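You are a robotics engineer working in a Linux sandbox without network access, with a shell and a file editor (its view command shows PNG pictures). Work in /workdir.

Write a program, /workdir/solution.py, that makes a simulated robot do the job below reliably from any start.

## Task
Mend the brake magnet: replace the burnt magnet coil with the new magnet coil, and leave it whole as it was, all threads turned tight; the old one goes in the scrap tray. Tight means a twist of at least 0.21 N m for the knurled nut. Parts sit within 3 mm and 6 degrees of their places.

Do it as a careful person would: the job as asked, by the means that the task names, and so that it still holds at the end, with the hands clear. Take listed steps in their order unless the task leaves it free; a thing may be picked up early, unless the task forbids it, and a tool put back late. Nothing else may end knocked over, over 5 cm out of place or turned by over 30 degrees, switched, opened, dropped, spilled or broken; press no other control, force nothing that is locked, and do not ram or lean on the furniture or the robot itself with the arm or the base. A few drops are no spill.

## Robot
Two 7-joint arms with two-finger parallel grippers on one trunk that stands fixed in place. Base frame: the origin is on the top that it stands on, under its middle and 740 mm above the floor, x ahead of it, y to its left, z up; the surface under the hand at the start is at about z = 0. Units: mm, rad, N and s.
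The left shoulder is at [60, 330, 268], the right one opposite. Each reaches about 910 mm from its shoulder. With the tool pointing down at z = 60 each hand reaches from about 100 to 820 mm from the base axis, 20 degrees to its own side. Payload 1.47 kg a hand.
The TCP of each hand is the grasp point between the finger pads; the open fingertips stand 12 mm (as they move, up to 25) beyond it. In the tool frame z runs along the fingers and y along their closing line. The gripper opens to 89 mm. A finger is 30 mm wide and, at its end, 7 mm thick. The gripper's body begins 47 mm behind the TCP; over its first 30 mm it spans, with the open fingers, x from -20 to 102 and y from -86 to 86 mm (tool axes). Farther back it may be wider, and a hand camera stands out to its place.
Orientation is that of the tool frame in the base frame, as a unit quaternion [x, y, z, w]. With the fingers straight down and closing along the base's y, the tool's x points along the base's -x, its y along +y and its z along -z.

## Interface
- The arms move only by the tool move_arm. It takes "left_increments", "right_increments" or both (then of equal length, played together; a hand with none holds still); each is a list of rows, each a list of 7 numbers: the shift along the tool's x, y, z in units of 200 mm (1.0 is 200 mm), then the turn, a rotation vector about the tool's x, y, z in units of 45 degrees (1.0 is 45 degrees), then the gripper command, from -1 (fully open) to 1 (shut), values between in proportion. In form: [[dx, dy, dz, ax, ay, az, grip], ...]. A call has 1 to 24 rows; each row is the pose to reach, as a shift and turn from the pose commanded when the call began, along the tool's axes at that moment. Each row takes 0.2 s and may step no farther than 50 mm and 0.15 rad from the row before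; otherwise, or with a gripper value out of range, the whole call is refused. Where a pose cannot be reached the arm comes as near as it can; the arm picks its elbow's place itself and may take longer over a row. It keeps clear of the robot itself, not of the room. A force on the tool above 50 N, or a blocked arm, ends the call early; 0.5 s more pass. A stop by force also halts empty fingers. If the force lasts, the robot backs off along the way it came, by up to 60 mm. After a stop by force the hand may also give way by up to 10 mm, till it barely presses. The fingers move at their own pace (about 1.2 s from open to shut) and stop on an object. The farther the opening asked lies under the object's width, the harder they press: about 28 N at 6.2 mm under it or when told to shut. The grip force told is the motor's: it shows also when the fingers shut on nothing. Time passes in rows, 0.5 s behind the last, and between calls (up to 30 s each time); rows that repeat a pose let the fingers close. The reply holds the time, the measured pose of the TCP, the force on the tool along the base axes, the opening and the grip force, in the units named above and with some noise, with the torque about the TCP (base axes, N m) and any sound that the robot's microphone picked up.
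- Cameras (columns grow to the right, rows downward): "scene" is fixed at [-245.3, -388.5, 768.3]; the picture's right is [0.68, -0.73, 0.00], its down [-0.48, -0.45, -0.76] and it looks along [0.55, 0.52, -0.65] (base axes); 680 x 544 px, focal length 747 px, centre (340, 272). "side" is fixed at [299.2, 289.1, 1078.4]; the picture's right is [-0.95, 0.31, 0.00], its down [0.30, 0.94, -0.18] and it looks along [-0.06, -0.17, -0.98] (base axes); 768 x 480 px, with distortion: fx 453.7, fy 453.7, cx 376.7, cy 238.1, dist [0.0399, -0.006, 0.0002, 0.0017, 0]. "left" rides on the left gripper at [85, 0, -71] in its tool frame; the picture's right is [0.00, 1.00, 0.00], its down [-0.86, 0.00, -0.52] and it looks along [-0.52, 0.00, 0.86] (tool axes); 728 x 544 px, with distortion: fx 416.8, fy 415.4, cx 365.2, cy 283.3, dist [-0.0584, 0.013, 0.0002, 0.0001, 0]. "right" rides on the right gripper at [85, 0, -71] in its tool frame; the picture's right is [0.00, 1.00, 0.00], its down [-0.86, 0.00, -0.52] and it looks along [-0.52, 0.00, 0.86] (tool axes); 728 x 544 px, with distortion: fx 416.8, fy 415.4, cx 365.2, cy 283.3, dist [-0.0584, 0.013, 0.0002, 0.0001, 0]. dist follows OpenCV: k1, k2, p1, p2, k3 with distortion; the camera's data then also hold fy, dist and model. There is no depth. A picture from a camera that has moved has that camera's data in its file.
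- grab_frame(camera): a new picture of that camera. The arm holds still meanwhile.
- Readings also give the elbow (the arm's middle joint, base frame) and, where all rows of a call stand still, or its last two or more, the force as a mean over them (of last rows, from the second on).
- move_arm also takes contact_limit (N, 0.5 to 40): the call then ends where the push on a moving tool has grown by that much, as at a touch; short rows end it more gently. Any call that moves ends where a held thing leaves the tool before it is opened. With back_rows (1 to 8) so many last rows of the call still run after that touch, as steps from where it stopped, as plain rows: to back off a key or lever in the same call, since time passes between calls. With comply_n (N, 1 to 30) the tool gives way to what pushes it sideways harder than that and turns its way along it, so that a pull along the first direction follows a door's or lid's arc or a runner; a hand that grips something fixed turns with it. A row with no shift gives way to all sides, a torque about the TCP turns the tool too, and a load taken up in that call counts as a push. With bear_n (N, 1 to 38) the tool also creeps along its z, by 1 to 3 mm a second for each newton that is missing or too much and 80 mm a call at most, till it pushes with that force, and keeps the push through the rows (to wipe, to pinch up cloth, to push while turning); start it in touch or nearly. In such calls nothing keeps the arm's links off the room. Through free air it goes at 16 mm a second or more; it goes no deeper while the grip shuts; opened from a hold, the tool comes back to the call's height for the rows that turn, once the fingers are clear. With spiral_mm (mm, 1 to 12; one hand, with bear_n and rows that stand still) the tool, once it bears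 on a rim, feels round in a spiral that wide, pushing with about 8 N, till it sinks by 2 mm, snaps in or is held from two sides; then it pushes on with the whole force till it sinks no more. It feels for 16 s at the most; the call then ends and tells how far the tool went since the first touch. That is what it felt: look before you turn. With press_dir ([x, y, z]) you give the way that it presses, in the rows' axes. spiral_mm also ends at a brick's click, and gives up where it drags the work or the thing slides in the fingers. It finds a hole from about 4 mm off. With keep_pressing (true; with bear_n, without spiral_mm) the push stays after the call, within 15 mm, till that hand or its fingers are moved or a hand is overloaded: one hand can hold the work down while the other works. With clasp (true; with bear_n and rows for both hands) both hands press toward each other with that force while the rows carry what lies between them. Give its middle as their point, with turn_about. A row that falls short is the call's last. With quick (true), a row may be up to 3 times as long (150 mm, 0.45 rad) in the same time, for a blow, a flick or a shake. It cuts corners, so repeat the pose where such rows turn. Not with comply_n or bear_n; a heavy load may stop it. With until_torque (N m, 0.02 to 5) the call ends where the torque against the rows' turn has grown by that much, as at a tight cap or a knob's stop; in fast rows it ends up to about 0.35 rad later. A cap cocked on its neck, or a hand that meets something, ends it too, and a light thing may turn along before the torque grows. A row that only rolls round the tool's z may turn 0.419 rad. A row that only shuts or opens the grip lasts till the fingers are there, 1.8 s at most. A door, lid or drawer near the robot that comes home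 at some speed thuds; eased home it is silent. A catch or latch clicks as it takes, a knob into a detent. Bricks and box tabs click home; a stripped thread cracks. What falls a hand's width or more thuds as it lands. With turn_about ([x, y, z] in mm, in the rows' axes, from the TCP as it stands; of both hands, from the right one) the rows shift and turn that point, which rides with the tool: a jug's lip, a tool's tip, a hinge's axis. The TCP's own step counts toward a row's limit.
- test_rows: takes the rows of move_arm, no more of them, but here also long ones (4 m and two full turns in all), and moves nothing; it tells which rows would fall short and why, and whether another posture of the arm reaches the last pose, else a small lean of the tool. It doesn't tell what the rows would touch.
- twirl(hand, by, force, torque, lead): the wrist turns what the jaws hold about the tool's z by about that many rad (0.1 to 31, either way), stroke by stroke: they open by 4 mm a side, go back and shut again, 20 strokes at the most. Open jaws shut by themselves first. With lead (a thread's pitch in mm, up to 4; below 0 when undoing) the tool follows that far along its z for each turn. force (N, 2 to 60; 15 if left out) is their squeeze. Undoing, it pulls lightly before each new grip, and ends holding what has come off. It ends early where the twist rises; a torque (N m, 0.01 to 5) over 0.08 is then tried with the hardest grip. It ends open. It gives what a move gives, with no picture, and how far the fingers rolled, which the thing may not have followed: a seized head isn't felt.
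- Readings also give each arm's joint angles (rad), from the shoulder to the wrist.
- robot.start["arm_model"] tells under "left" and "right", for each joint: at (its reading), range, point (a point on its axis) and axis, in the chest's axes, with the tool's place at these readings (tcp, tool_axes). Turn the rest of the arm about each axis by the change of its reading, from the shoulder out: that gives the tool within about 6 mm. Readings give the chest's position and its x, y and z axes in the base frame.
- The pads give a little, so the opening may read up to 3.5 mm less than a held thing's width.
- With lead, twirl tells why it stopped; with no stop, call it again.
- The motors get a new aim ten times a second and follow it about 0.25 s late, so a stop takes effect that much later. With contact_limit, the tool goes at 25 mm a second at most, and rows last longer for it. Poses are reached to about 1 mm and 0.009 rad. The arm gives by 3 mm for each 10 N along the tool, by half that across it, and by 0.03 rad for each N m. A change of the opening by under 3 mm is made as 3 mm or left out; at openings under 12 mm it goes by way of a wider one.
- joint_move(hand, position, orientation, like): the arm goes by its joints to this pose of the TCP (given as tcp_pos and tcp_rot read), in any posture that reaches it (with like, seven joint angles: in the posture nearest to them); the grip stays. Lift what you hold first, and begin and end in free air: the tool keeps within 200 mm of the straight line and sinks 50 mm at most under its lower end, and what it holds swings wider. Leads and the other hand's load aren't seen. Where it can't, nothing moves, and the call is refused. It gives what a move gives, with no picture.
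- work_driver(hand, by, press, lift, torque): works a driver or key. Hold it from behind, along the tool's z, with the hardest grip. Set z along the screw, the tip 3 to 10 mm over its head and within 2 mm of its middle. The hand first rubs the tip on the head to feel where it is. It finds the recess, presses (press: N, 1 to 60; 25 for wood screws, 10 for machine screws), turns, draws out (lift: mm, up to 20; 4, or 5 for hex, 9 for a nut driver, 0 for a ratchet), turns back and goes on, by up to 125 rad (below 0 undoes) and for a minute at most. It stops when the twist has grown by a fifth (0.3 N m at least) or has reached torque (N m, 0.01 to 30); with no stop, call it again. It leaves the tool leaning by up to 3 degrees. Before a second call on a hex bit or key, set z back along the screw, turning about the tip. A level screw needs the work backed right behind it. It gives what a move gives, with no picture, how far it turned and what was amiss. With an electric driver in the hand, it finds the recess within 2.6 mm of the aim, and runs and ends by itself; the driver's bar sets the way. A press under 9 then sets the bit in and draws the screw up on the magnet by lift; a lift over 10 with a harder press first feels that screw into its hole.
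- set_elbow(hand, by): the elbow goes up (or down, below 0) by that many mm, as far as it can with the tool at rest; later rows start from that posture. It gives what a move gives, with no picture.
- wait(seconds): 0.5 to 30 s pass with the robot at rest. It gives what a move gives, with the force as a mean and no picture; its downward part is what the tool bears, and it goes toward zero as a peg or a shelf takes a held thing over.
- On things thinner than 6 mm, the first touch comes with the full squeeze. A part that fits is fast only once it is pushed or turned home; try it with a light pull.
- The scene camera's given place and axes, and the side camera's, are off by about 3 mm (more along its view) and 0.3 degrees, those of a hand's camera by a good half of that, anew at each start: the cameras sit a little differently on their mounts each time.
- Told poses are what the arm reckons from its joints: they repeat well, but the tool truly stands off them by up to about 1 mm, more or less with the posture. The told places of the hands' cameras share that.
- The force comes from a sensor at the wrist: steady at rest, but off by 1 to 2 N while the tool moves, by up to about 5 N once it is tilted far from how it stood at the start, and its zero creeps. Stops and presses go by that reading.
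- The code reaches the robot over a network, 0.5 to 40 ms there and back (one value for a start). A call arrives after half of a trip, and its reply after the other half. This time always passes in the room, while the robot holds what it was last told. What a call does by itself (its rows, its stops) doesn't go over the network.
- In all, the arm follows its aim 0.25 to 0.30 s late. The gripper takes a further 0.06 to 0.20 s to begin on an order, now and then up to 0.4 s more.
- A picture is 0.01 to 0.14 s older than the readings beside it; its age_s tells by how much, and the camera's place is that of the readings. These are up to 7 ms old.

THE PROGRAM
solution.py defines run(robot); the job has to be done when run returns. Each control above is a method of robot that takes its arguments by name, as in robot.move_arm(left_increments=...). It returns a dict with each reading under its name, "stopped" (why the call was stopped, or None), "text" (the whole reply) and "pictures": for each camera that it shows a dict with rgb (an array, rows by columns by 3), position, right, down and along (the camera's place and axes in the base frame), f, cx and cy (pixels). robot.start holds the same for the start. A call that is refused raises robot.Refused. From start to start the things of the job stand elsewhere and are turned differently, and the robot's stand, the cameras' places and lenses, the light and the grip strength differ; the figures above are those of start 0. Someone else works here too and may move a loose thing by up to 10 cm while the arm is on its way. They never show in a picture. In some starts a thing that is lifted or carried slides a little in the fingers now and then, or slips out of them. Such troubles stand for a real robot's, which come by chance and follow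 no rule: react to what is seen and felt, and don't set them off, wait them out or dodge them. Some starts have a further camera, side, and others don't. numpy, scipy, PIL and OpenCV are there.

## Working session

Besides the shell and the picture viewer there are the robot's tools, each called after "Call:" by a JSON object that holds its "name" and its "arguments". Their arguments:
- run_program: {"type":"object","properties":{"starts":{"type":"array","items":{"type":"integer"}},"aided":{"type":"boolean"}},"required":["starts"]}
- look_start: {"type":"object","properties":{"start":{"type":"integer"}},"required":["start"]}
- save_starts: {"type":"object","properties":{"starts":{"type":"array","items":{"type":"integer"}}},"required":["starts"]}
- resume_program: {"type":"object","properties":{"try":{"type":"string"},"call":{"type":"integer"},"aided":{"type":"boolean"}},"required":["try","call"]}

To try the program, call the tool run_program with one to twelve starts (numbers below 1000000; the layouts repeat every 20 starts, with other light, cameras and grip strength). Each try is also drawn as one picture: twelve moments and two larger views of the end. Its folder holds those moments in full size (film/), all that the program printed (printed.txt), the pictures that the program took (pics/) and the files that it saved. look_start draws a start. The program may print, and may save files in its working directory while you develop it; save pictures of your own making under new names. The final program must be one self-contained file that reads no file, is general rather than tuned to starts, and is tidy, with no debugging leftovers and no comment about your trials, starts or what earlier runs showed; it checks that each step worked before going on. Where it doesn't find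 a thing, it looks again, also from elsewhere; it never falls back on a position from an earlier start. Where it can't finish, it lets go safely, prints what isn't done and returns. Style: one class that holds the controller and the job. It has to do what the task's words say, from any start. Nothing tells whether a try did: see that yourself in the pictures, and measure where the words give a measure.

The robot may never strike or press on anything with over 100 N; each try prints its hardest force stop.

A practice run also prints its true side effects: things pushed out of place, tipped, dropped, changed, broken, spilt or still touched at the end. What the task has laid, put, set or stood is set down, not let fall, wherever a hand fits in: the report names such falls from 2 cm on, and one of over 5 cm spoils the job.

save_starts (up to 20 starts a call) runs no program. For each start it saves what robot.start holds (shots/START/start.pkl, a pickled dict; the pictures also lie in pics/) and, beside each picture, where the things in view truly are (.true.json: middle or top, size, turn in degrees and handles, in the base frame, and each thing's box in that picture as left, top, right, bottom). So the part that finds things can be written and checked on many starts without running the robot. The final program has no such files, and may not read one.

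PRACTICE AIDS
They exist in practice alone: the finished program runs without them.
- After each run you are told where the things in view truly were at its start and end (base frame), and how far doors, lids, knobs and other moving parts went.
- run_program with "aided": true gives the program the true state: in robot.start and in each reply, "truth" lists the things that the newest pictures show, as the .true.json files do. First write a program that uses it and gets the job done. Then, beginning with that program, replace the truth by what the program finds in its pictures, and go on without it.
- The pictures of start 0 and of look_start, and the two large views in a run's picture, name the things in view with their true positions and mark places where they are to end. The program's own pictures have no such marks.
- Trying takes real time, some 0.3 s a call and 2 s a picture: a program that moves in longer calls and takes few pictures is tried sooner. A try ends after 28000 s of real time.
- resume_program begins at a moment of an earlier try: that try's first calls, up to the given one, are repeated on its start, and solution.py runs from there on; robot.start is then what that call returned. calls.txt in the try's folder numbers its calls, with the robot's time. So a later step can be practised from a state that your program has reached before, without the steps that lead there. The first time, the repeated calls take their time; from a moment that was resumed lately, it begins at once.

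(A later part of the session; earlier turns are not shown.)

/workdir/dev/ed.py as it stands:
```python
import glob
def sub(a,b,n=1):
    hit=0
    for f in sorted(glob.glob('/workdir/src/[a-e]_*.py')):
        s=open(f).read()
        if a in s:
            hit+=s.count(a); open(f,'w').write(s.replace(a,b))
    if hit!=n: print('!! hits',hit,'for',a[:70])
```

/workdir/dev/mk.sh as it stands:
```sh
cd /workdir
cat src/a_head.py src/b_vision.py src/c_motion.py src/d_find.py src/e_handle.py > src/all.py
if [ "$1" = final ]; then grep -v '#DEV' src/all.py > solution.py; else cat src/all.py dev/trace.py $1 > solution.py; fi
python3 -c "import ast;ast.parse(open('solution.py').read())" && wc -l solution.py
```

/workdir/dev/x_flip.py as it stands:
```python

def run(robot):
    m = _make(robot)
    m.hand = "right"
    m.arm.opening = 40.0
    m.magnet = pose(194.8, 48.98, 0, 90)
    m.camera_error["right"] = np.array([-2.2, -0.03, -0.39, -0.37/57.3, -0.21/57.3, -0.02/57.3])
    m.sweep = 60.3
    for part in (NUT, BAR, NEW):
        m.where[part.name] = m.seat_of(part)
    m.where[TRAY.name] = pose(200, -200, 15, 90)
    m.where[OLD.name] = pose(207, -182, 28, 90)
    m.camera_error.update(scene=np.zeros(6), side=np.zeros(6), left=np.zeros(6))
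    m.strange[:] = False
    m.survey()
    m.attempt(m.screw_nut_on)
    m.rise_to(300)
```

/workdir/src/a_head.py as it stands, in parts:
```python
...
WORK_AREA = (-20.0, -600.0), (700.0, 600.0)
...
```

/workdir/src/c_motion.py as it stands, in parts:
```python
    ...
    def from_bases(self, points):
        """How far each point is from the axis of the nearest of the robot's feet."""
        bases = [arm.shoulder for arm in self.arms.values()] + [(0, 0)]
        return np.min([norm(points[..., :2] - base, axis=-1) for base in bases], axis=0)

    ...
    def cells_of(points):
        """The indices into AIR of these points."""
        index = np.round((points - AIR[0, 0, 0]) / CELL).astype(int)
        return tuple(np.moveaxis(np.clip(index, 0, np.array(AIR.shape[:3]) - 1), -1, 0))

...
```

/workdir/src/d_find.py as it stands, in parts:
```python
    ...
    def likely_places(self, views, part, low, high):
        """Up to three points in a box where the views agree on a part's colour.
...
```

View /workdir/view/m.png

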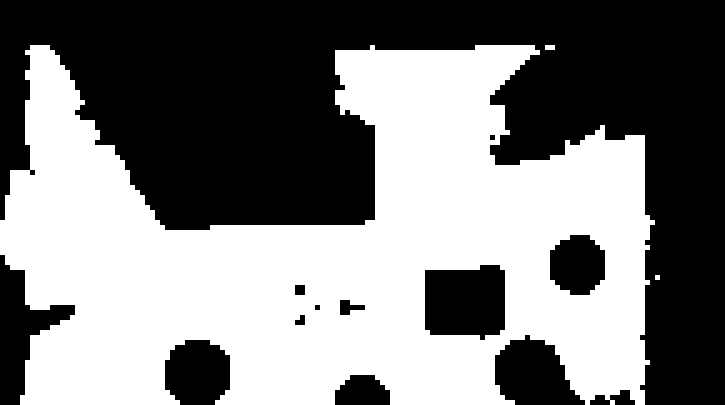

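```bash
cd /workdir && cat > /tmp/e.py <<'EOF'
import sys,re; sys.path.insert(0,'/workdir/dev')
from ed import sub
sub('''    def likely_places(self, views, part, low, high):
        """Up to three points in a box where the views agree on a part's colour.
''','''    def likely_places(self, views, part, low, high, apart):
        """Up to three points in a box, so far apart, where the views agree on a part's colour.
''')
sub('''axis=-1) < 0.4 * part.size.max()] = 0''','''axis=-1) < apart] = 0''')
sub('''(*near - 150, 4), (*near + 150, 160)):''','''(*near - 150, 4), (*near + 150, 160), 0.4 * part.size.max()):''')
sub('''(*WORK_AREA[1], 40)))''','''(*WORK_AREA[1], 40), 100))''')
sub('''        free = self.open_air[self.cells_of(cells * (1, 1, 0))] & (cells[..., 2] < reach)
''','''        free = self.open_air[self.cells_of(cells * (1, 1, 0))] & (cells[..., 2] < reach) & (self.from_bases(cells) > 100)
''')
EOF
python3 /tmp/e.py; sh dev/mk.sh dev/x_flip.py
```

```text
1509 solution.py
```

Call:
{"name": "resume_program", "arguments": {"try": "027_start2", "call": 303, "aided": true}}

```text
start 2: the program ran to its end; ended at 798 s after 209 calls; force stops 0; side effects: none; picture: runs/032_start2/film.png
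truly, at the start (base frame, mm): magnet coil middle [184.0, 199.0, 24.0], turned 171.0 degrees; keeper bar middle [195.0, 50.0, 94.0], turned -90.0 degrees; knurled nut middle [195.0, 50.0, 109.0], turned -90.0 degrees; burnt magnet coil middle [195.0, 50.0, 58.0], turned -90.0 degrees; scrap tray top [200.0, -200.0, 4.0], turned -90.0 degrees; leaflet middle [452.0, 187.0, 133.0], turned -89.0 degrees; scrap tray middle [200.0, -200.0, 15.0], turned -90.0 degrees; brake motor middle [549.0, -320.0, 82.0], turned -82.0 degrees
truly, at the end (base frame, mm): magnet coil middle [196.0, 50.0, 58.0], turned 90.0 degrees; keeper bar middle [195.0, 50.0, 94.0], turned -90.0 degrees; knurled nut middle [195.0, 50.0, 109.0], turned 162.0 degrees; burnt magnet coil middle [207.0, -182.0, 28.0], turned -90.0 degrees; scrap tray top [200.0, -200.0, 4.0], turned -90.0 degrees; leaflet middle [452.0, 187.0, 133.0], turned -89.0 degrees; scrap tray middle [200.0, -200.0, 15.0], turned -90.0 degrees
trying again: the nut slid past the thread and has to be turned over
the nut took a twist of 0.30 N m
```

```bash
cd /workdir; wc -l src/*.py; cat dev/mk.sh; ls runs | tail -5; cat src/a_head.py
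```

```text
   165 src/a_head.py
  1436 src/all.py
   157 src/b_vision.py
   310 src/c_motion.py
   298 src/d_find.py
   506 src/e_handle.py
  2872 total
cd /workdir
cat src/a_head.py src/b_vision.py src/c_motion.py src/d_find.py src/e_handle.py > src/all.py
if [ "$1" = final ]; then grep -v '#DEV' src/all.py > solution.py; else cat src/all.py dev/trace.py $1 > solution.py; fi
python3 -c "import ast;ast.parse(open('solution.py').read())" && wc -l solution.py
028_start2
029_start2
030_start2
031_start2
032_start2
"""Mend the brake magnet: swap its burnt coil for the new one and close it up again.

Lengths are in mm. Poses are 4 x 4 matrices in the base frame. A part's own frame has its
origin in its middle, z up and x along the magnet's long side when it is in place.
"""
from itertools import groupby, islice, product
from types import SimpleNamespace as Record

import cv2
import numpy as np
from numpy.linalg import inv, norm
from scipy import ndimage
from scipy.spatial.transform import Rotation


def pose(x=0.0, y=0.0, z=0.0, yaw=0.0, pitch=0.0, roll=0.0):
    """A pose from a place and angles in degrees."""
    matrix = np.eye(4)
    matrix[:3, :3] = Rotation.from_euler("ZYX", [yaw, pitch, roll], degrees=True).as_matrix()
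    matrix[:3, 3] = x, y, z
    return matrix


def screw(twist):
    """A pose from a shift and a rotation vector."""
    matrix = pose(*twist[:3])
    matrix[:3, :3] = Rotation.from_rotvec(twist[3:]).as_matrix()
    return matrix


def twist_of(matrix):
    """The shift and the rotation vector of a pose."""
    return np.r_[matrix[:3, 3], Rotation.from_matrix(matrix[:3, :3]).as_rotvec()]


def at_height(matrix, height):
    return pose(z=height - matrix[2, 3]) @ matrix


def distance(first, second):
    """How far two poses are apart, a degree counting as about a millimetre."""
    return norm(twist_of(inv(first) @ second) * np.repeat([1, 60], 3))


def tilt_of(matrix):
    """The degrees by which a pose's z is off pointing down."""
    return np.degrees(np.arccos(np.clip(-matrix[2, 2], -1, 1)))


def underside(part, where):
    """How far a part reaches below its middle at this pose."""
    up = abs(where[2, :3])
    return (up @ part.size if part is not NUT else norm(up[:2]) * part.size[0] + up[2] * part.size[2]) / 2


def moved(matrix, points):
    return points @ matrix[:3, :3].T + matrix[:3, 3]


def wrapped(degrees):
    return (degrees + 180.0) % 360.0 - 180.0


def angle_of(vector):
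    return np.degrees(np.arctan2(vector[1], vector[0]))


def grid(low, high, step):
    """Points that fill a box, its faces included, with an index for each of its axes."""
    axes = [np.linspace(a, b, int(np.ceil((b - a) / step)) + 1) for a, b in zip(low, high)]
    return np.stack(np.meshgrid(*axes, indexing="ij"), -1)


def lattice(low, high, step):
    """The points of a grid as a plain list."""
    return grid(low, high, step).reshape(-1, len(low))


def face(top, colour, *rims):
    """The top face of a thing, as points of its edges, its coloured area and its holes.

    The first rim is the outline, the others are holes. Each is a rounded rectangle: (middle
    along x, half length, half width, corner radius, depth of the edge under the top, further
    depth of the edge that shows where the side is turned to the camera).
    """
    edges, depths = [], []
    plane = lattice((*np.negative(rims[0][1:3]), top), (*rims[0][1:3], top), 1.5)
    for number, (middle, half_x, half_y, radius, depth, side) in enumerate(rims):
        sign = -1 if number else 1
        core = np.array([half_x, half_y]) - radius
        angles = np.linspace(0, 2 * np.pi, 721)
        normals = np.c_[np.cos(angles), np.sin(angles)]
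        line = np.sign(normals.round(9)) * core + radius * normals
        length = np.r_[0, np.cumsum(norm(np.diff(line, axis=0), axis=1))]
        count = max(12, 4 * int(length[-1] / 8))
        stations = (np.arange(count) + 0.5) * length[-1] / count
        x, y, angle = (np.interp(stations, length, values) for values in (*line.T, angles))
        zero = np.zeros(count)
        edges.append(np.c_[x + middle, y, zero + top - depth,
                           sign * np.cos(angle), sign * np.sin(angle), zero, zero + side])
        depths.append(sign * (radius - norm(np.maximum(abs(plane[:, :2] - (middle, 0)) - core, 0), axis=1)))
    edges = np.vstack(edges)
    return Record(top=top, colour=colour, points=edges[:, :3], normals=edges[:, 3:6], side=edges[:, 6],
                  area=plane[np.min(depths, axis=0) > 1], round=rims[0][1] == rims[0][3],
                  holes=plane[np.min(depths[1:] or [0 * depths[0]], axis=0) < -1])


FLANGE = (0, 26.8, 28.3, 8.0, 0.1, 1.7), (0, 14.6, 17.6, 1.5, 0.0, 0.0)
# seat: height of a part's middle on the magnet; settles: slant from which it falls on to its
# flat side; sided: whether it has a right way up
NUT = Record(name="knurled nut", size=np.array([29.0, 29.0, 14.0]), seat=109.0, settles=54, sided=True,
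             face=face(7.0, "brass", (0, 14.3, 14.3, 14.3, 0.8, 0), (0, 4.2, 4.2, 4.2, 0.7, 0)))
BAR = Record(name="keeper bar", size=np.array([112.0, 34.0, 16.0]), seat=94.0, settles=54, sided=False,
             face=face(8.0, "steel", (0, 55.9, 16.9, 1.5, 0.7, 0), (0, 4.6, 4.6, 4.6, 1.0, 0),
                       (49, 3.5, 3.5, 3.5, 1.0, 0), (-49, 3.5, 3.5, 3.5, 1.0, 0)))
OLD = Record(name="burnt coil", size=np.array([54.0, 57.0, 48.0]), seat=58.0, settles=38, sided=False,
             face=face(24.0, "burnt", *FLANGE))
NEW = Record(name="new coil", size=OLD.size, seat=OLD.seat, settles=OLD.settles, sided=True,
             face=face(24.0, "cream", *FLANGE))
TRAY = Record(name="scrap tray", size=np.array([150.0, 120.0, 30.0]),
              face=face(15.0, "red", (0, 74.8, 59.8, 9.0, 1.5, 0.0)))
PARTS = NUT, BAR, OLD, NEW, TRAY
CORE = [((-78, -38, 0), (78, 38, 18)), ((-60, -22, 0), (60, 22, 34)),
        ((-57, -17, 0), (57, 17, 95)), ((-4, -4, 0), (4, 4, 115))]
TAB = (18.5, 20.0, 24.0), (21.5, 23.0, 25.5)        # a box round one of a coil's two terminals
TRAY_FLOOR = 4.0
NUT_GRIP = 19.5         # from the nut's middle up to the TCP
PITCH = 1.25            # of the stud's thread
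STROKE = 178.0          # degrees that the nut is turned with one grip
TIGHT = 0.21            # N m
HOVER = 170.0           # height of the TCP at which hand and load clear the magnet
HIGH = 345.0            # and at which they clear all that stands on the table
LEAN = 71.0, 32.0       # degrees that the hand can lean over the table, with its camera up and down
OPEN = 89.0
CELL = 10.0
AIR = grid((0, -720, 5), (800, 720, 285), CELL)
SURVEY = ((250, 0, 190), (240, 190, 212), (270, 200, 90), (350, 190, 10), (260, 130, -40),
          (380, -80, 0), (270, -110, 90))       # x, y and yaw of the right hand's viewpoints
LEVEL = 5, 5, 0.01, 1e-4, 1e-4, 0.1                 # how far a fit may move a thing that lies flat
WORK_AREA = (-20.0, -600.0), (700.0, 600.0)
Setback = InterruptedError      # a step went wrong and may be tried again


class MagnetRepair:
    """The controller of both arms and the job that they do."""

    def __init__(self, robot):
        self.robot, self.reply = robot, robot.start
        self.camera_error = {camera: np.zeros(6) for camera in robot.start["pictures"]}
        chest = pose(*robot.start["chest position"])
        chest[:3, :3] = np.transpose(robot.start["chest axes"])
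        self.arms = {}
        for self.hand, side in (("left", 1), ("right", -1)):
            shoulder = moved(chest, np.array(robot.start["arm_model"][self.hand]["point"][0]))
            self.arms[self.hand] = Record(side=side, shoulder=shoulder[:2], aim=self.tcp(), opening=OPEN)
        self.open_air = np.zeros(AIR.shape[:3], bool)
        self.strange = AIR[..., 2] < AIR[..., 2].max()
        self.magnet = None      # on the table, under the stud
        self.sweep = None       # the hand's yaw halfway through a stroke on the nut
        self.where = {part.name: None for part in PARTS}    # each thing's pose, where it is known
        self.lost_at = {}       # its last pose otherwise
        self.bias = {}          # what turns a held part's pose as seen into its true one, by hand and seat
        self.tried = []         # the tool poses set out for since a part was last picked up
        self.load = None        # the part in the fingers, and its pose in the tool frame
```

```bash
cd /workdir; cat src/b_vision.py
```

```text
    # ------------------------------------------------------------------ pictures

    @staticmethod
    def read_picture(picture, camera):
        """A view: the picture, its lens, its told pose and what colour each pixel has."""
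        axes = np.array([picture["right"], picture["down"], picture["along"]], float).T
        told = pose(*picture["position"])
        told[:3, :3] = Rotation.from_matrix(axes).as_matrix()
        image = np.asarray(picture["rgb"], np.float32)
        tones = np.log(cv2.GaussianBlur(image, (0, 0), 0.8) + 6.0)
        red, green, blue = cv2.split(tones)
        cool, warm = green - red, green - blue
        table = (cool > 0.16) & (warm > 0.15 * cool) & (warm < cool + 0.15) & (green > 3.8)
        light = green - (np.median(green[table]) if table.any() else 4.8)
        plain = (abs(cool) < 0.17) & (warm > -0.12) & (warm < 0.4)
        colours = {"table": table,
                   "brass": (warm > 0.33) & (cool < 0.08) & (cool > -0.4) & (light > -0.9),
                   "red": (cool < -0.3) & (warm < 0.35) & (red > 4.0),
                   "cream": plain & (light > -0.05),
                   "steel": plain & (light > -0.8),
                   "burnt": (cool < 0.03) & (cool > -0.45) & (light < -0.35)}
        return Record(camera=camera, told=told, image=image, tones=tones, colours=colours,
                      size=np.array(image.shape[1::-1]),
                      focus=np.array([picture["f"], picture.get("fy", picture["f"])], float),
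                      centre=np.array([picture["cx"], picture["cy"]], float),
                      dist=np.array(picture.get("dist", np.zeros(5)), float))

    def camera_pose(self, view):
        return view.told @ screw(self.camera_error[view.camera])

    def project(self, view, points, camera=None):
        """Pixels of base-frame points, and which of them lie in the picture."""
        local = moved(inv(self.camera_pose(view) if camera is None else camera), points)
        x, y = np.moveaxis(local[..., :2] / np.maximum(local[..., 2:], 1.0), -1, 0)
        k1, k2, p1, p2, k3 = view.dist
        square = x * x + y * y
        gain = 1 + square * (k1 + square * (k2 + square * k3))
        pixels = np.stack([x * gain + 2 * p1 * x * y + p2 * (square + 2 * x * x),
                           y * gain + 2 * p2 * x * y + p1 * (square + 2 * y * y)], -1)
        pixels = pixels * view.focus + view.centre
        inside = np.all((pixels > 1) & (pixels < view.size - 2), -1)
        return pixels, inside & (local[..., 2] > 20) & (square < 2)

    def sample(self, view, layer, points):
        """What a layer of the view holds in each point's line of sight; 0 outside the picture."""
        pixels, inside = self.project(view, points)
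        values = np.zeros(inside.shape + layer.shape[2:], layer.dtype)
        column, row = pixels[inside].round().astype(int).T
        values[inside] = layer[row, column]
        return values

    def shows(self, view, colour, points):
        return self.sample(view, view.colours[colour], points)

    def detect(self, view, face, frame, low, high):
        """The best matches (score, pose) of a face on a thing whose middle is in a frame's xy plane.

        The picture is redrawn as seen square on to the face's plane, between the corners low
        and high, and searched for the face's edges and colour at every turn.
        """
        radii = norm(face.points[:, :2], axis=1)
        step = max(1.5, radii.max() / 30)
        half = int(radii.max() / step) + 2
        xs, ys = (np.arange(a - half * step, b + half * step, step) for a, b in zip(low, high))
        plane = moved(frame, np.stack(np.meshgrid(xs, ys, [face.top]), -1)[:, :, 0])
        colour = self.shows(view, face.colour, plane).astype(np.float32)
        if colour.sum() * step ** 2 < 0.6 * len(face.area):
            return []
        pixels, inside = self.project(view, plane)
        picture = cv2.remap(np.sqrt(view.image), pixels.astype(np.float32), None, cv2.INTER_LINEAR,
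                            borderMode=cv2.BORDER_REPLICATE)
        picture = cv2.GaussianBlur(picture, (0, 0), 0.8)
        slope = cv2.Sobel(picture, -1, 1, 0) + 1j * cv2.Sobel(picture, -1, 0, 1)
        field = (slope ** 2).sum(-1) * inside
        field /= abs(field) + 30.0
        layers = [layer.astype(np.float32) for layer in (field.real, field.imag)] + [colour]

        def respond(layer, points, weights):
            kernel = np.zeros((2 * half + 1, 2 * half + 1), np.float32)
            column, row = (points / step + half).round().astype(int).T
            np.add.at(kernel, (row, column), weights / len(points))
            return cv2.filter2D(layer, -1, kernel, borderType=cv2.BORDER_CONSTANT)

        best, best_yaw = np.zeros(colour.shape), np.zeros(colour.shape)
        for yaw in np.arange(0, 180, 180 if face.round else 150 * step / radii.max()):
            turn = pose(yaw=yaw)[:2, :2].T
            points = face.points[:, :2] @ turn
            direction = (face.normals[:, :2] @ turn @ (1, 1j)) ** 2
            edges = respond(layers[0], points, direction.real) + respond(layers[1], points, direction.imag)
            score = edges * respond(layers[2], face.area[:, :2] @ turn, 1.0)
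            best_yaw[score > best] = yaw
            best = np.maximum(best, score)
        peaks = (best > 0.3) & (best >= cv2.dilate(best, np.ones((half, half))))
        matches = [(best[r, c], frame @ pose(xs[c], ys[r], 0, best_yaw[r, c])) for r, c in np.argwhere(peaks)]
        return sorted(matches, key=lambda match: -match[0])[:3]

    def trace_edges(self, view, face, where, reach):
        """Find the face's edges in a view within reach of where they are expected.

        Returns the model points, the pixels found, the edges' normals in mm per pixel and weights.
        """
        eye = moved(inv(where), self.camera_pose(view)[:3, 3])
        facing = ((eye - face.points) * face.normals).sum(1) > 0
        points = face.points - np.outer(facing * face.side, (0, 0, 1))
        offsets = np.arange(-reach - 0.6, reach + 0.61, 0.1)
        along = np.cross(face.normals, (0, 0, 1))
        probes = (points[:, None, None] + offsets[:, None, None] * face.normals[:, None, None]
                  + np.linspace(-1, 1, 5)[:, None] * along[:, None, None])
        pixels, inside = self.project(view, moved(where, probes))
        profile = cv2.remap(view.image, pixels.reshape(len(points), -1, 2).astype(np.float32),
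                            None, cv2.INTER_LINEAR).reshape(*inside.shape, 3).mean(2)
        middle = pixels[:, :, 2]
        scale = norm(middle[:, -1] - middle[:, 0], axis=1) / (offsets[-1] - offsets[0])
        width = max(1.5, 8.0 / np.median(scale))
        smooth = cv2.GaussianBlur(profile, (0, 1), width, borderType=cv2.BORDER_REPLICATE)
        contrast = norm(np.gradient(smooth, axis=1), axis=2) * width * 2.5
        peak = np.argmax(contrast * np.exp(-0.5 * (offsets / reach) ** 2), axis=1)
        rows = np.arange(len(points))
        for _ in range(4):
            around = np.clip(peak[:, None] + (-1, 0, 1), 0, len(offsets) - 1)
            peak = around[rows, np.argmax(contrast[rows[:, None], around], axis=1)]
        tangent = pixels[rows, peak, -1] - pixels[rows, peak, 0]
        normal = tangent[:, ::-1] * (1, -1) / (norm(tangent, axis=1) * scale + 1e-9)[:, None]
        strength = contrast[rows, peak] ** 2 / (profile.mean((1, 2)) + 10)
        weight = strength / (strength + 4.0) * inside.all((1, 2))
        return points, middle[rows, peak], normal, weight

    def fit(self, sightings, start, spread, calibrate=False):
        """Refine a pose so that the edges of faces meet those in views: (pose, quality).

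        sightings holds (view, face, its pose in the fitted frame) and spread how far each of the
        six pose values may stray. With calibrate, the camera's mounting error is fitted as well.
        """
        camera = sightings[0][0].camera
        prior = np.r_[spread, [2.0] * 3 + [0.004] * 3 if calibrate else []] ** -2.0
        values = np.zeros(len(prior))

        def misses(values, traces):
            where = start @ screw(values[:6])
            error = screw(values[6:] if calibrate else self.camera_error[camera])
            return np.concatenate([
                ((self.project(view, moved(where @ mount, points), view.told @ error)[0] - found) * normal).sum(1)
                for view, mount, points, found, normal, _ in traces])

        for reach in (4.0, 2.4, 1.6, 0.9, 0.7):
            traces = [(view, mount, *self.trace_edges(view, shape, start @ screw(values[:6]) @ mount, reach))
                      for view, shape, mount in sightings]
            strength = np.concatenate([trace[-1] for trace in traces])
            for _ in range(3):
                miss = misses(values, traces)
                slopes = np.array([misses(values + step, traces) - miss for step in 1e-4 * np.eye(len(values))]) / 1e-4
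                weighted = slopes * strength / (1 + (miss / (0.35 * reach)) ** 2) / 0.5 ** 2
                values -= np.linalg.solve(weighted @ slopes.T + np.diag(prior), weighted @ miss + prior * values)
            if calibrate:
                self.camera_error[camera] = values[6:].copy()
        return start @ screw(values[:6]), np.mean(strength * (abs(misses(values, traces)) < 0.5))
```

```bash
cd /workdir; cat src/c_motion.py; cat src/d_find.py
```

```text
    # ------------------------------------------------------------------ moving

    @property
    def arm(self):
        return self.arms[self.hand]

    def reading(self, name):
        return np.array(self.reply[f"{self.hand}_{name}"], float)

    def tcp(self):
        matrix = pose(*self.reading("tcp_pos"))
        matrix[:3, :3] = Rotation.from_quat(self.reading("tcp_rot")).as_matrix()
        return matrix

    def rows(self, poses, openings):
        """The argument of move_arm or test_rows that leads through these poses."""
        rows, turn = [], np.zeros(3)
        for target, opening in zip(poses, openings):
            shift, short_way = np.split(twist_of(inv(self.arm.aim) @ target), 2)
            long_way = short_way * (1 - 2 * np.pi / (norm(short_way) or 1.0))
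            turn = long_way if norm(long_way - turn) < norm(short_way - turn) else short_way
            rows.append(np.r_[shift / 200, turn / (np.pi / 4), 1 - 2 * opening / OPEN].round(6).tolist())
        return {f"{self.hand}_increments": rows}

    def play(self, poses, openings=None, **options):
        """One call of move_arm; tells whether it ended early: at a touch, a twist or the end of its reach."""
        arm = self.arm
        openings = openings or [arm.opening] * len(poses)
        self.reply = self.robot.move_arm(**self.rows(poses, openings), **options)
        arm.opening = openings[-1]
        stopped = self.reply["stopped"] or ""
        if "out of reach" in self.reply["text"] and distance(poses[-1], self.tcp()) > 4:
            stopped += " out of reach"
        if "row's line" in stopped:
            way = poses[-1][:3, 3] - arm.aim[:3, 3]
            share = (self.tcp() - arm.aim)[:3, 3] @ way / max(way @ way, 1e-6)
            arm.aim = pose(*share * way) @ arm.aim
        elif "bear_n" in options:
            arm.aim = pose(z=-0.3 * max(0.0, self.reading("contact_force")[2])) @ self.tcp()
        else:
            arm.aim = self.tcp() if stopped else poses[-1]
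        if self.load and ("left the tool" in stopped or self.reading("width") < self.load.width - 5):
            load, self.load = self.load, None
            self.lose(load.part, arm.aim @ load.held, "slipped out of the fingers")
        if "passed its limit" in stopped or "blocked" in stopped:
            raise Setback("the hand met something")
        return bool(stopped)

    def forget(self, part, last):
        self.where[part.name], self.lost_at[part.name] = None, last

    def lose(self, part, last, why):
        """Give up what is known of a thing's pose, and with it the step in hand."""
        self.forget(part, last)
        raise Setback(f"the {part.name} {why}")

    def jaws(self, opening):
        """Bring the fingers to an opening (0 is the full squeeze); returns their measured width."""
        self.play([self.arm.aim], [min(opening, OPEN)])
        return float(self.reading("width"))

    def polar(self, target, near=0.0, hand=None):
        """A tool pose as radius and bearing from the shoulder, height, wrist spin and tilt."""
        offset = target[:2, 3] - self.arms[hand or self.hand].shoulder
        bearing, yaw = angle_of(offset), angle_of(target[:, 1]) + 90
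        tilt = twist_of(inv(pose(yaw=yaw, roll=180)) @ target)[3:]
        return np.r_[norm(offset), bearing, target[2, 3], near + wrapped(yaw - bearing - near), tilt]

    def from_polar(self, radius, bearing, height, spin, *tilt):
        x, y = self.arm.shoulder + radius * pose(yaw=bearing)[:2, 0]
        return pose(x, y, height, bearing + spin, roll=180) @ screw(np.r_[0, 0, 0, tilt or (0, 0, 0)])

    def route(self, goals, step, turn):
        """Poses through the goals, on arcs round the shoulder and within the wrist's range."""
        poses = []
        here = self.polar(self.arm.aim, self.arm.side * np.degrees(self.reading("joint angles")[6]))
        for goal in goals:
            there = self.polar(goal)
            change = there - here
            length = norm([change[0], np.radians(change[1]) * max(here[0], there[0]), change[2]])
            angle = np.radians(abs(change[1] + change[3])) + 1.1 * norm(change[4:])
            count = int(max(length / step, angle / turn) + 0.98)
            poses += [self.from_polar(*here + change * number / count) for number in range(1, count + 1)]
            here = there
        return poses[:-1] + goals[-1:]

    def drawn_in(self, tool):
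        """A tool pose, shifted toward the middle of the table till it can turn clear of the other arm."""
        while norm(tool[:2, 3] - self.arm.shoulder * (1, -1)) < 260:
            way = (280, 0) - tool[:2, 3]
            tool = pose(*10 * way / norm(way)) @ tool
        return tool

    def over_all(self, goals):
        """Waypoints that lead up, through the goals over all that stands on the way, and down."""
        body = self.hand_points(self.arm.opening)
        if self.load:
            half = self.load.part.size / 2
            body = np.vstack([body, moved(self.load.held, lattice(-half, half, 15))])
        points = np.vstack([moved(at_height(tool, 0.0), body) for tool in self.route(goals, 25.0, 0.25)])
        level = np.clip(np.max(self.tops(points) + 13 - points[:, 2]), HOVER, HIGH)
        return [at_height(tool, max(level, tool[2, 3])) for tool in (self.arm.aim, *goals)] + goals[-1:]

    def ways_to(self, goal):
        """Lists of waypoints to a goal: the direct one, and a detour if the other arm is near."""
        here = self.arm.aim
        if norm(goal[:2, 3] - here[:2, 3]) < 12 and norm(twist_of(inv(here) @ goal)[3:]) < 0.2:
            return [[goal]]
        detour = [self.drawn_in(here), self.drawn_in(goal), goal]
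        near_other_arm = detour[0] is not here or detour[1] is not goal
        return [self.over_all(goals) for goals in ([goal], detour)[:1 + near_other_arm]]

    def can_follow(self, goals):
        poses = self.route(goals, 150.0, 0.7)
        try:
            text = self.robot.test_rows(**self.rows(poses, [self.arm.opening] * len(poses)))["text"]
        except self.robot.Refused:
            return False
        return "fall short" not in text

    def reachable(self, goal, *further):
        return (max(abs(self.polar(target)[3]) for target in (goal, *further)) < 170
                and any(self.can_follow(way + list(further)) for way in self.ways_to(goal)))

    def follow(self, goals):
        """Go through the goals; slowly and ready to stop where the air has not been seen to be free."""
        body = self.hand_points(self.arm.opening)
        route = self.route(goals, 30.0 if self.load else 42.0, 0.135)
        for doubtful, poses in groupby(route, lambda tool: self.strange[self.cells_of(moved(tool, body))].any()):
            poses = list(poses)
            if doubtful:
                held_up = any(self.slide(tool, 3.0, contact_limit=7) for tool in poses)
            else:
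                held_up = any(self.play(poses[first:first + 20]) for first in range(0, len(poses), 20))
            if held_up:
                raise Setback("the hand was held up on its way")

    def travel(self, goal):
        """Go through free air. What the arm then reads keeps the commanded pose in step."""
        if distance(self.arm.aim, goal) > 70 and abs(self.reading("joint angles")[2]) > 0.45:
            self.reply = self.robot.set_elbow(hand=self.hand, by=150)
        for _ in range(3):
            ways = self.ways_to(goal)
            self.follow(ways[0] if len(ways) == 1 or self.can_follow(ways[0]) else ways[1])
            gap = twist_of(inv(goal) @ self.tcp())
            if norm(gap[:3]) < 3 and norm(gap[3:]) < 0.03:
                self.arm.aim = goal @ screw(0.25 * gap)
                return
            self.arm.aim = self.tcp()
        raise Setback("the arm did not get where it was sent")

    def slide(self, goal, step, **options):
        """Go straight to a goal of like orientation; tells whether a touch ended the move."""
        start = self.arm.aim
        change = twist_of(inv(start) @ goal)
        count = int(max(norm(change[:3]) / step, norm(change[3:]) / 0.1)) + 1
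        poses = [start @ screw(change * number / count) for number in range(1, count + 1)]
        return any(self.play(poses[first:first + 24], **options) for first in range(0, count, 24))

    def lower(self, goal, limit, step=2.0, beyond=5.0):
        """Go down, a little beyond the goal, till something bears; returns the height left over it."""
        height = self.tcp()[2, 3] - goal[2, 3]
        for _ in range(6):
            touched = self.slide(pose(z=-beyond) @ goal, step, contact_limit=limit)
            before, height = height, self.tcp()[2, 3] - goal[2, 3]
            if not touched or height < 2.0 or before - height < 0.7:
                break
        return height

    def rise_to(self, height):
        if self.arm.aim[2, 3] < height - 1:
            self.slide(at_height(self.arm.aim, height), 20.0)

    def swing_to(self, bearing):
        """Take the empty hand to this bearing, high over the table and with the elbow straight up."""
        if self.arm.aim[2, 3] < HIGH - 5:
            self.travel(self.drawn_in(self.arm.aim))
        self.rise_to(HIGH + 20)
        goal = self.from_polar(380.0, bearing, HIGH + 30, 0.0)
        try:
            self.reply = self.robot.joint_move(
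                hand=self.hand, position=goal[:3, 3].tolist(),
                orientation=Rotation.from_matrix(goal[:3, :3]).as_quat().tolist(),
                like=[-self.arm.side * np.radians(bearing), -0.4, 0.0, 2.0, 0.0, 1.5, 0.0])
            self.arm.aim = self.tcp()
        except self.robot.Refused:
            self.travel(goal)

    def use(self, hand):
        """Work with this hand from now on, in a good posture; the other is put out of its way."""
        changed = hand != self.hand
        if changed:
            self.swing_to(70.0 * self.arm.side)
            self.hand = hand
        if changed or abs(self.reading("joint angles")[2]) > 1.2:
            self.swing_to(-45.0 * self.arm.side)

    # ------------------------------------------------------------------ room to move

    def boxes(self, without=None):
        """(pose, low corner, high corner) of everything whose place is known."""
        boxes = [] if self.magnet is None else [(self.magnet, *np.array(box, float)) for box in CORE]
        for part in PARTS:
            where, half = self.where[part.name], part.size / 2
            if where is None or part is without:
                continue
            if part is TRAY:
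                inner = np.diag(part.size - 3)
                boxes += [(where, wall - half, half) for wall in inner[:2]]
                boxes += [(where, -half, half - wall) for wall in inner]
            else:
                boxes.append((where, -half, half))
        return boxes

    def gaps(self, points, without=None):
        """How far each point is from the nearest known thing."""
        gaps = np.full(points.shape[:-1], np.inf)
        for where, low, high in self.boxes(without):
            local = moved(inv(where), points)
            gaps = np.minimum(gaps, norm(local - np.clip(local, low, high), axis=-1))
        return gaps

    def from_bases(self, points):
        """How far each point is from the axis of the nearest of the robot's feet."""
        bases = [arm.shoulder for arm in self.arms.values()] + [(0, 0)]
        return np.min([norm(points[..., :2] - base, axis=-1) for base in bases], axis=0)

    def map_room(self, view):
        """Mark the air through which a view sees bare table.

        Small green patches don't count as table, and specks on it do. Whatever air is left, and is
        joined to the table away from the known things, counts as strange.
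        """
        patches = ndimage.label(view.colours["table"])[0]
        table = np.isin(patches, patches[ndimage.minimum_filter(patches, 51) > 0])
        specks = ndimage.label(~table)[0]
        margin = ndimage.distance_transform_edt(table | (np.bincount(specks.ravel())[specks] < 80))
        unknown = ~self.open_air
        scale = norm(AIR[unknown] - view.told[:3, 3], axis=1) / view.focus[0]
        self.open_air[unknown] = self.sample(view, margin, AIR[unknown]) * scale > CELL / 2
        outside = (self.from_bases(AIR[:, :, 0]) > 130) & (AIR[:, :, 0, 0] > 100)
        layer = self.gaps(AIR[:, :, 0]) > 25
        for level in range(AIR.shape[2] - 1):
            layer = ndimage.maximum_filter(layer, 3 if level % 2 else 1) & outside & ~self.open_air[:, :, level]
            self.strange[:, :, level] = layer

    @staticmethod
    def cells_of(points):
        """The indices into AIR of these points."""
        index = np.round((points - AIR[0, 0, 0]) / CELL).astype(int)
        return tuple(np.moveaxis(np.clip(index, 0, np.array(AIR.shape[:3]) - 1), -1, 0))

    def tops(self, points):
        """How high anything, known or strange, may stand near each point."""
        skyline = (self.strange * (AIR[..., 2] + CELL / 2)).max(2)
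        tops = ndimage.maximum_filter(skyline, 5)[self.cells_of(points)[:2]]
        for where, low, high in self.boxes():
            corners = moved(where, lattice(low, high, 1e3))
            near = np.all(((points > corners.min(0) - 15) & (points < corners.max(0) + 15))[:, :2], axis=1)
            tops[near] = np.maximum(tops[near], corners[:, 2].max())
        return tops

    @staticmethod
    def finger_reach(opening):
        """How far the fingertips stand beyond the TCP."""
        return np.interp(opening, (30, 57, 75, OPEN), (25, 22, 21, 13))

    def hand_points(self, opening):
        """Points that fill the fingers, the gripper, its camera and the wrist, in the tool frame."""
        pad = opening / 2
        finger = np.vstack([lattice((-15, pad, 8), (15, pad + 8, self.finger_reach(opening)), 8),
                            lattice((-15, pad, -8), (15, pad + 15, 8), 8),
                            lattice((-18, pad, -47), (18, pad + 40, -15), 11)])
        return np.vstack([finger, finger * (1, -1, 1), lattice((-22, -75, -77), (22, 75, -47), 11),
                          lattice((22, -28, -100), (106, 28, -47), 11),
                          lattice((-42, -55, -160), (42, 55, -77), 14),
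                          lattice((-45, -45, -260), (45, 45, -180), 30)])

    def crowding(self, tool, opening, part, hand=None):
        """How doubtful it is that hand and forearm fit in at this pose: 0 if they do, infinite if not."""
        body, wrist = self.hand_points(opening), moved(tool, np.array([0, 0, -180]))
        inward = pose(*wrist, angle_of(self.arms[hand or self.hand].shoulder - wrist[:2]), pitch=-10)
        points = np.vstack([moved(tool @ pose(z=-back), body) for back in (0, 30, 70, 120)]
                           + [moved(inward, lattice((60, -60, -10), (300, 60, 20), 15))])
        gap = self.gaps(points[points[:, 2] < 200], part).min(initial=np.inf)
        if gap < 1.0 or np.any(points[:, 2] < 0.0):
            return np.inf
        unseen = np.mean([self.strange[self.cells_of(points + side)].sum() for side in lattice((-7, -7, 0), (7, 7, 0), 14)])
< truncated lines 289-343 >
...None)

    def look_round(self, place):
        """Views of a place from all sides that the hand can get to, every other one from lower down."""
        self.jaws(OPEN)
        views = []
        for number, spin in enumerate(np.arange(-150, 151, 60) * (-1 if self.polar(self.arm.aim)[3] > 0 else 1)):
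            offsets = ((180.0, 130.0), (230.0, 70.0), (300.0, 20.0))[number % 2:]
            views += islice(filter(None, (self.look_from(place, spin, *offset) for offset in offsets)), 1)
        return views

    def measure(self, view, face, guess, spread):
        """Fit a face to a view: its pose, and how well its edges, colour and holes agree (0 if not).

        A steep face may mirror the table, so its colour is not asked for.
        """
        where, edges = self.fit([(view, face, np.eye(4))], guess, spread)
        colour = self.shows(view, face.colour, moved(where, face.area)).mean() if where[2, 2] > 0.5 else 1.0
        area, holes = (self.sample(view, view.tones, moved(where, points)) for points in (face.area, face.holes))
        unlike = [norm(tones - np.median(area, axis=0), axis=1) > 0.45 for tones in (area, holes)]
        contrast = unlike[1].mean() - unlike[0].mean() if len(holes) else 1.0
        self.last = edges, colour, contrast  #DEV
        return where, edges * contrast if edges > 0.2 and colour > 0.45 and contrast > 0.2 else 0.0

    def matches(self, views, part, height, near=None, radius=140.0):
        """Where the views seem to show a level part with its middle at this height, likeliest first."""
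        low, high = WORK_AREA if near is None else (near - radius, near + radius)
        found = [(*match, view) for view in views for match in self.detect(view, part.face, pose(z=height), low, high)]
        return sorted(found, key=lambda match: -match[0])

    def shows_tabs(self, view, where):
        """Whether a view shows the two brass terminals on the top of the new coil at this pose."""
        warm, tab = view.tones @ (0, 1, -1), lattice(*TAB, 0.5)
        flange, *tabs = (self.sample(view, warm, moved(where, points))
                         for points in (NEW.face.area, tab, tab * (-1, -1, 1)))
        return np.max(tabs, axis=1).min() > np.median(flange) + 0.04

    def way_up(self, views, part, where):
        """The pose of a part whose face was seen here.

        The new coil's top is told by its terminals. Where they can't be seen from above, and
        for the nut, whose faces look alike, the top is taken to point as it last did.
        """
        if part is NEW and where[2, 2] > 0.5:
            return where @ pose(roll=0 if any(self.shows_tabs(view, where) for view in views) else 180)
        if part in (NUT, NEW):
            last = self.lost_at[part.name] if self.where[part.name] is None else self.where[part.name]
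            return where @ pose(roll=0 if last[:3, 2] @ where[:3, 2] > 0 else 180)
        return where

    def spot(self, views, part, near=None):
        """The pose of a thing that lies flat on the table, in the best of these views.

        A part that is not expected near a given place has to have bare table round it.
        """
        rim = part.face.points[:, :2] + 15 * part.face.normals[:, :2]
        for score, guess, view in self.matches(views, part, part.size[2] / 2, near)[:4]:
            where, quality = self.measure(view, part.face, guess, LEVEL)
            around = moved(at_height(where, 0.0), np.c_[rim, np.zeros(len(rim))])
            sure = score > 0.45 and self.shows(view, "table", around).mean() > 0.15
            if quality > (0.2 if near is not None else 0.3) and (sure or near is not None or part is TRAY):
                return self.way_up([view], part, where)
        return None

    def likely_places(self, views, part, low, high, apart):
        """Up to three points in a box, so far apart, where the views agree on a part's colour.

        They are by a known thing, or just over table that has been seen bare.
        """
        cells = grid(low, high, 6)
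        hits = np.sum([self.shows(view, part.face.colour, cells) for view in views], axis=0)
        looks = np.sum([self.project(view, cells)[1] for view in views], axis=0)
        gaps, reach = self.gaps(cells), 0.7 * part.size.max()
        free = self.open_air[self.cells_of(cells * (1, 1, 0))] & (cells[..., 2] < reach) & (self.from_bases(cells) > 100)
        votes = (hits / (looks + 0.3)) ** 4 * (gaps > 2) * (free | (gaps < reach))
        votes = ndimage.gaussian_filter(votes, part.size.min() / 18, mode="constant")
        for _ in range(3):
            if votes.max() > 0.02:
                place = cells.reshape(-1, 3)[np.argmax(votes)]
                votes[norm(cells - place, axis=-1) < apart] = 0
                yield place

    def facing(self, views, where):
        """The views that have the top of a thing at this pose in sight, the squarest first."""
        eyes = [moved(inv(where), self.camera_pose(view)[:3, 3]) for view in views]
        ranked = sorted(zip(views, [eye[2] / norm(eye) for eye in eyes]), key=lambda pair: -pair[1])
        return [view for view, square in ranked if square > 0.18 and self.project(view, where[:3, 3])[1]]

    def on_a_side(self, views, part, near):
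        """Rough poses of a part that stands on a narrow side, from where no view sees the table."""
        for lying, length in ((pose(roll=90), part.size[0]), (pose(yaw=90, pitch=90), part.size[1])):
            height = underside(part, lying)
            cells = grid((*near - 180, height), (*near + 180, height), 1.5)[:, :, 0]
            bare = np.sum([self.shows(view, "table", cells) for view in views], axis=0)
            solid = np.sum([self.sample(view, ~view.colours["table"], cells) for view in views], axis=0)
            blobs = ndimage.binary_opening((solid > 2 + 3 * bare) & (self.gaps(cells) > 3), iterations=2)
            for outline in cv2.findContours(blobs.T.astype(np.uint8), cv2.RETR_EXTERNAL, cv2.CHAIN_APPROX_NONE)[0]:
                middle, sides, angle = cv2.minAreaRect(outline)
                for turn, size in ((0, sides), (90, sides[::-1])):
                    if np.all(abs(1.5 * np.array(size) - (length, part.size[2])) < 12):
                        yield pose(*cells[round(middle[0]), round(middle[1])], angle + turn) @ lying

    def guesses(self, views, part, near):
        """Rough poses of a part near this place: level on the table or its seat, on a side, at any slant."""
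        for height in (part.size[2] / 2, part.seat):
            yield from (match[1] for match in self.matches(views, part, height, near)[:3])
        yield from self.on_a_side(views, part, near)
        half = np.full(2, 0.3 * part.size.max() + 10)
        slants = [pose(yaw=yaw, pitch=tilt) for tilt, count in ((0, 1), (22, 6), (45, 10), (68, 14), (90, 16))
                  for yaw in np.arange(count) * 360 / count]
        for place in self.likely_places(views, part, (*near - 150, 4), (*near + 150, 160), 0.4 * part.size.max()):
            found = [match for frame in pose(*place) @ slants for view in self.facing(views, frame)[:2]
                     for match in self.detect(view, part.face, frame, -half, half)]
            yield from (match[1] for match in sorted(found, key=lambda match: -match[0])[:4])

    def refine(self, views, part, where, spread):
        """Fit a part to the views together; returns its pose and how well the best three bear it out."""
        for _ in range(2):
            sightings = [(view, part.face, side) for side in (np.eye(4), pose(roll=180))
                         for view in self.facing(views, where @ side)]
            if len(sightings) < 2:
                return where, 0.0
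            where = self.fit(sightings, where, spread)[0]
        scores = []
        for view, shape, side in sightings:
            seen, quality = self.measure(view, shape, where @ side, np.multiply(LEVEL, 0.25))
            scores.append(quality / (1 + (distance(where @ side, seen) / 3) ** 4))
        return where, sum(sorted(scores)[-3:]) / min(3, len(views))

    def at_rest(self, part, where):
        """The level pose on its seat, in the tray or on the table that is close to this one, if any."""
        tray, height = self.where[TRAY.name], part.size[2] / 2
        if norm((where - self.magnet)[:2, 3]) < 5:
            height = part.seat
        elif tray is not None and np.all(abs((inv(tray) @ where)[:2, 3]) < TRAY.size[:2] / 2):
            height += TRAY_FLOOR
        if where[2, 2] > 0.95 and abs(where[2, 3] - height) < 8:
            return pose(*where[:2, 3], height, angle_of(where[:, 0]))
        return None

    def can_lie(self, part, where):
        """Whether a part at this pose would rest on a known thing, or on table that has been seen."""
        points = moved(where, lattice(-part.size / 2 - 10, part.size / 2 + 10, 6))
        rise = where[2, 3] - underside(part, where)
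        return rise > -5 and (self.gaps(points, part).min() == 0
                              or rise < 5 and self.open_air[self.cells_of(points * (1, 1, 0))].any())

    def make_out(self, views, part, near):
        """The best match (score, pose) of a part that lies near this place in whatever way."""
        best, best_score = None, 0.0
        for guess in self.guesses(views, part, near) if len(views) > 1 else ():
            where, score = self.refine(views, part, guess, (8, 8, 8, 0.25, 0.25, 0.2))
            print("   candidate", twist_of(where)[:3], where[:3, 2], self.can_lie(part, where), round(score, 2))  #DEV
            level = self.at_rest(part, where)
            if level is not None:
                level, level_score = self.refine(views, part, level, LEVEL)
                print("       level", twist_of(level)[:3], round(level_score, 2))  #DEV
                if 1.15 * level_score > score:
                    where, score = level, 1.15 * level_score
            if score > best_score and self.can_lie(part, where):
                best, best_score = self.way_up(self.facing(views, where)[:4], part, where), score
            if best_score > 0.55:
                break
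        return best_score, best

    def search(self, part):
        """Matches (score, pose) for a thing: where it was lost, all over the table, from the other hand."""
        print(f"looking for the {part.name}")
        near = self.lost_at[part.name][:2, 3]
        if self.load:
            self.park()
        for hand in (self.hand, "right", "left"):
            self.use(hand)
            if part is not TRAY:
                yield self.make_out(self.look_round(near), part, near)
            views = self.survey()
            where = self.spot(views, part)
            yield float(where is not None), where
            if part is not TRAY:
                places = list(self.likely_places(views, part, (*WORK_AREA[0], 4), (*WORK_AREA[1], 40), 100))
                for place in places + [self.magnet[:3, 3]]:
                    yield self.make_out(self.look_round(place[:2]), part, place[:2])

    def locate(self, part):
        """The pose of a thing that is not in the hand. If it was lost it is looked for.

        A weak match is believed only after further looks have shown no better one.
        """
        if self.where[part.name] is not None:
            return self.where[part.name]
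        best, best_score = None, 0.0
        for looks, (score, where) in enumerate(self.search(part)):
            if score > best_score:
                best, best_score = where, score
            if best_score > max(0.32 - 0.04 * looks, 0.18):
                print("   found", best[:3, 3], best[:3, 2], best_score)  #DEV
                self.where[part.name] = best
                return best
        raise RuntimeError(f"the {part.name} was not found")

    def find_everything(self):
        self.hand = "left"
        for hand in ("right", "left", "right"):
            self.use(hand)
            views = self.survey()
            for part in (NEW, TRAY):
                if self.where[part.name] is None:
                    self.where[part.name] = self.spot(views, part)
            if self.magnet is None:
                guesses = [guess for _, guess, _ in self.matches(views, NUT, NUT.seat)[:6]]
                self.use("right")
                any(self.gauge_magnet(guess[:2, 3]) for guess in guesses)
            missing = [part.name for part in (NUT, NEW, TRAY) if self.where[part.name] is None]
            if not missing:
                return
        raise RuntimeError("not found: " + ", ".join(missing))

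    def gauge_magnet(self, place):
        """Measure the magnet, and with it the hand camera's mounting, from several sides."""
        tops = [(part.face, pose(z=part.seat)) for part in (NUT, BAR)]
        spread = (5, 5, 0.15, 1e-3, 1e-3, 0.1)
        view = self.look_at(place, 230.0)
        nuts = self.matches([view], NUT, NUT.seat, place, 40.0) if view else []
        bars = self.matches([view], BAR, BAR.seat, nuts[0][1][:2, 3], 6.0) if nuts else []
        if not bars:
            return False
        magnet, quality = self.fit([(view, *top) for top in tops], pose(z=-BAR.seat) @ bars[0][1], spread)
        if quality < 0.3:
            return False
        for spin in (-10, -35, 15, -60, 40):
            self.sweep = angle_of(magnet[:2, 3] - self.arm.shoulder) + spin
            stations = [pose(*magnet[:2, 3], 160, self.sweep + share * STROKE, roll=180) for share in (0.5, 0, -0.5)]
            if self.reachable(*stations, at_height(stations[-1], NUT.seat + NUT_GRIP)):
                break
        views = [view]
        for station in stations:
            self.travel(station)
            views.append(self.picture())
        magnet, quality = self.fit([(view, *top) for view, top in product(views, tops)],
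                                   pose(*magnet[:2, 3], 0, angle_of(magnet[:, 0])), spread, calibrate=True)
        if quality < 0.4:
            self.camera_error[self.hand] = np.zeros(6)
            return False
        self.magnet = pose(*magnet[:3, 3], angle_of(magnet[:, 0]))
        for part in (NUT, BAR, OLD):
            self.where[part.name] = self.seat_of(part)
        return True

    def seat_of(self, part):
        return self.magnet @ pose(z=part.seat)

    def holding(self, part):
        return self.load is not None and self.load.part is part

    def on_stud(self, part, rise):
        """Whether a part sits square on the magnet, at most so high over its seat."""
        if self.holding(part):
            return False
        where = inv(self.seat_of(part)) @ self.locate(part)
        square = where[2, 2] > 0.995 and (part is NUT or abs(where[0, 0]) > 0.995)
        return square and norm(where[:2, 3]) < 2.5 and -3 < where[2, 3] < rise

    def on_table(self, part):
        """Whether a part lies flat on the table."""
        return not self.holding(part) and abs(self.locate(part)[2, 3] - part.size[2] / 2) < 0.5
```

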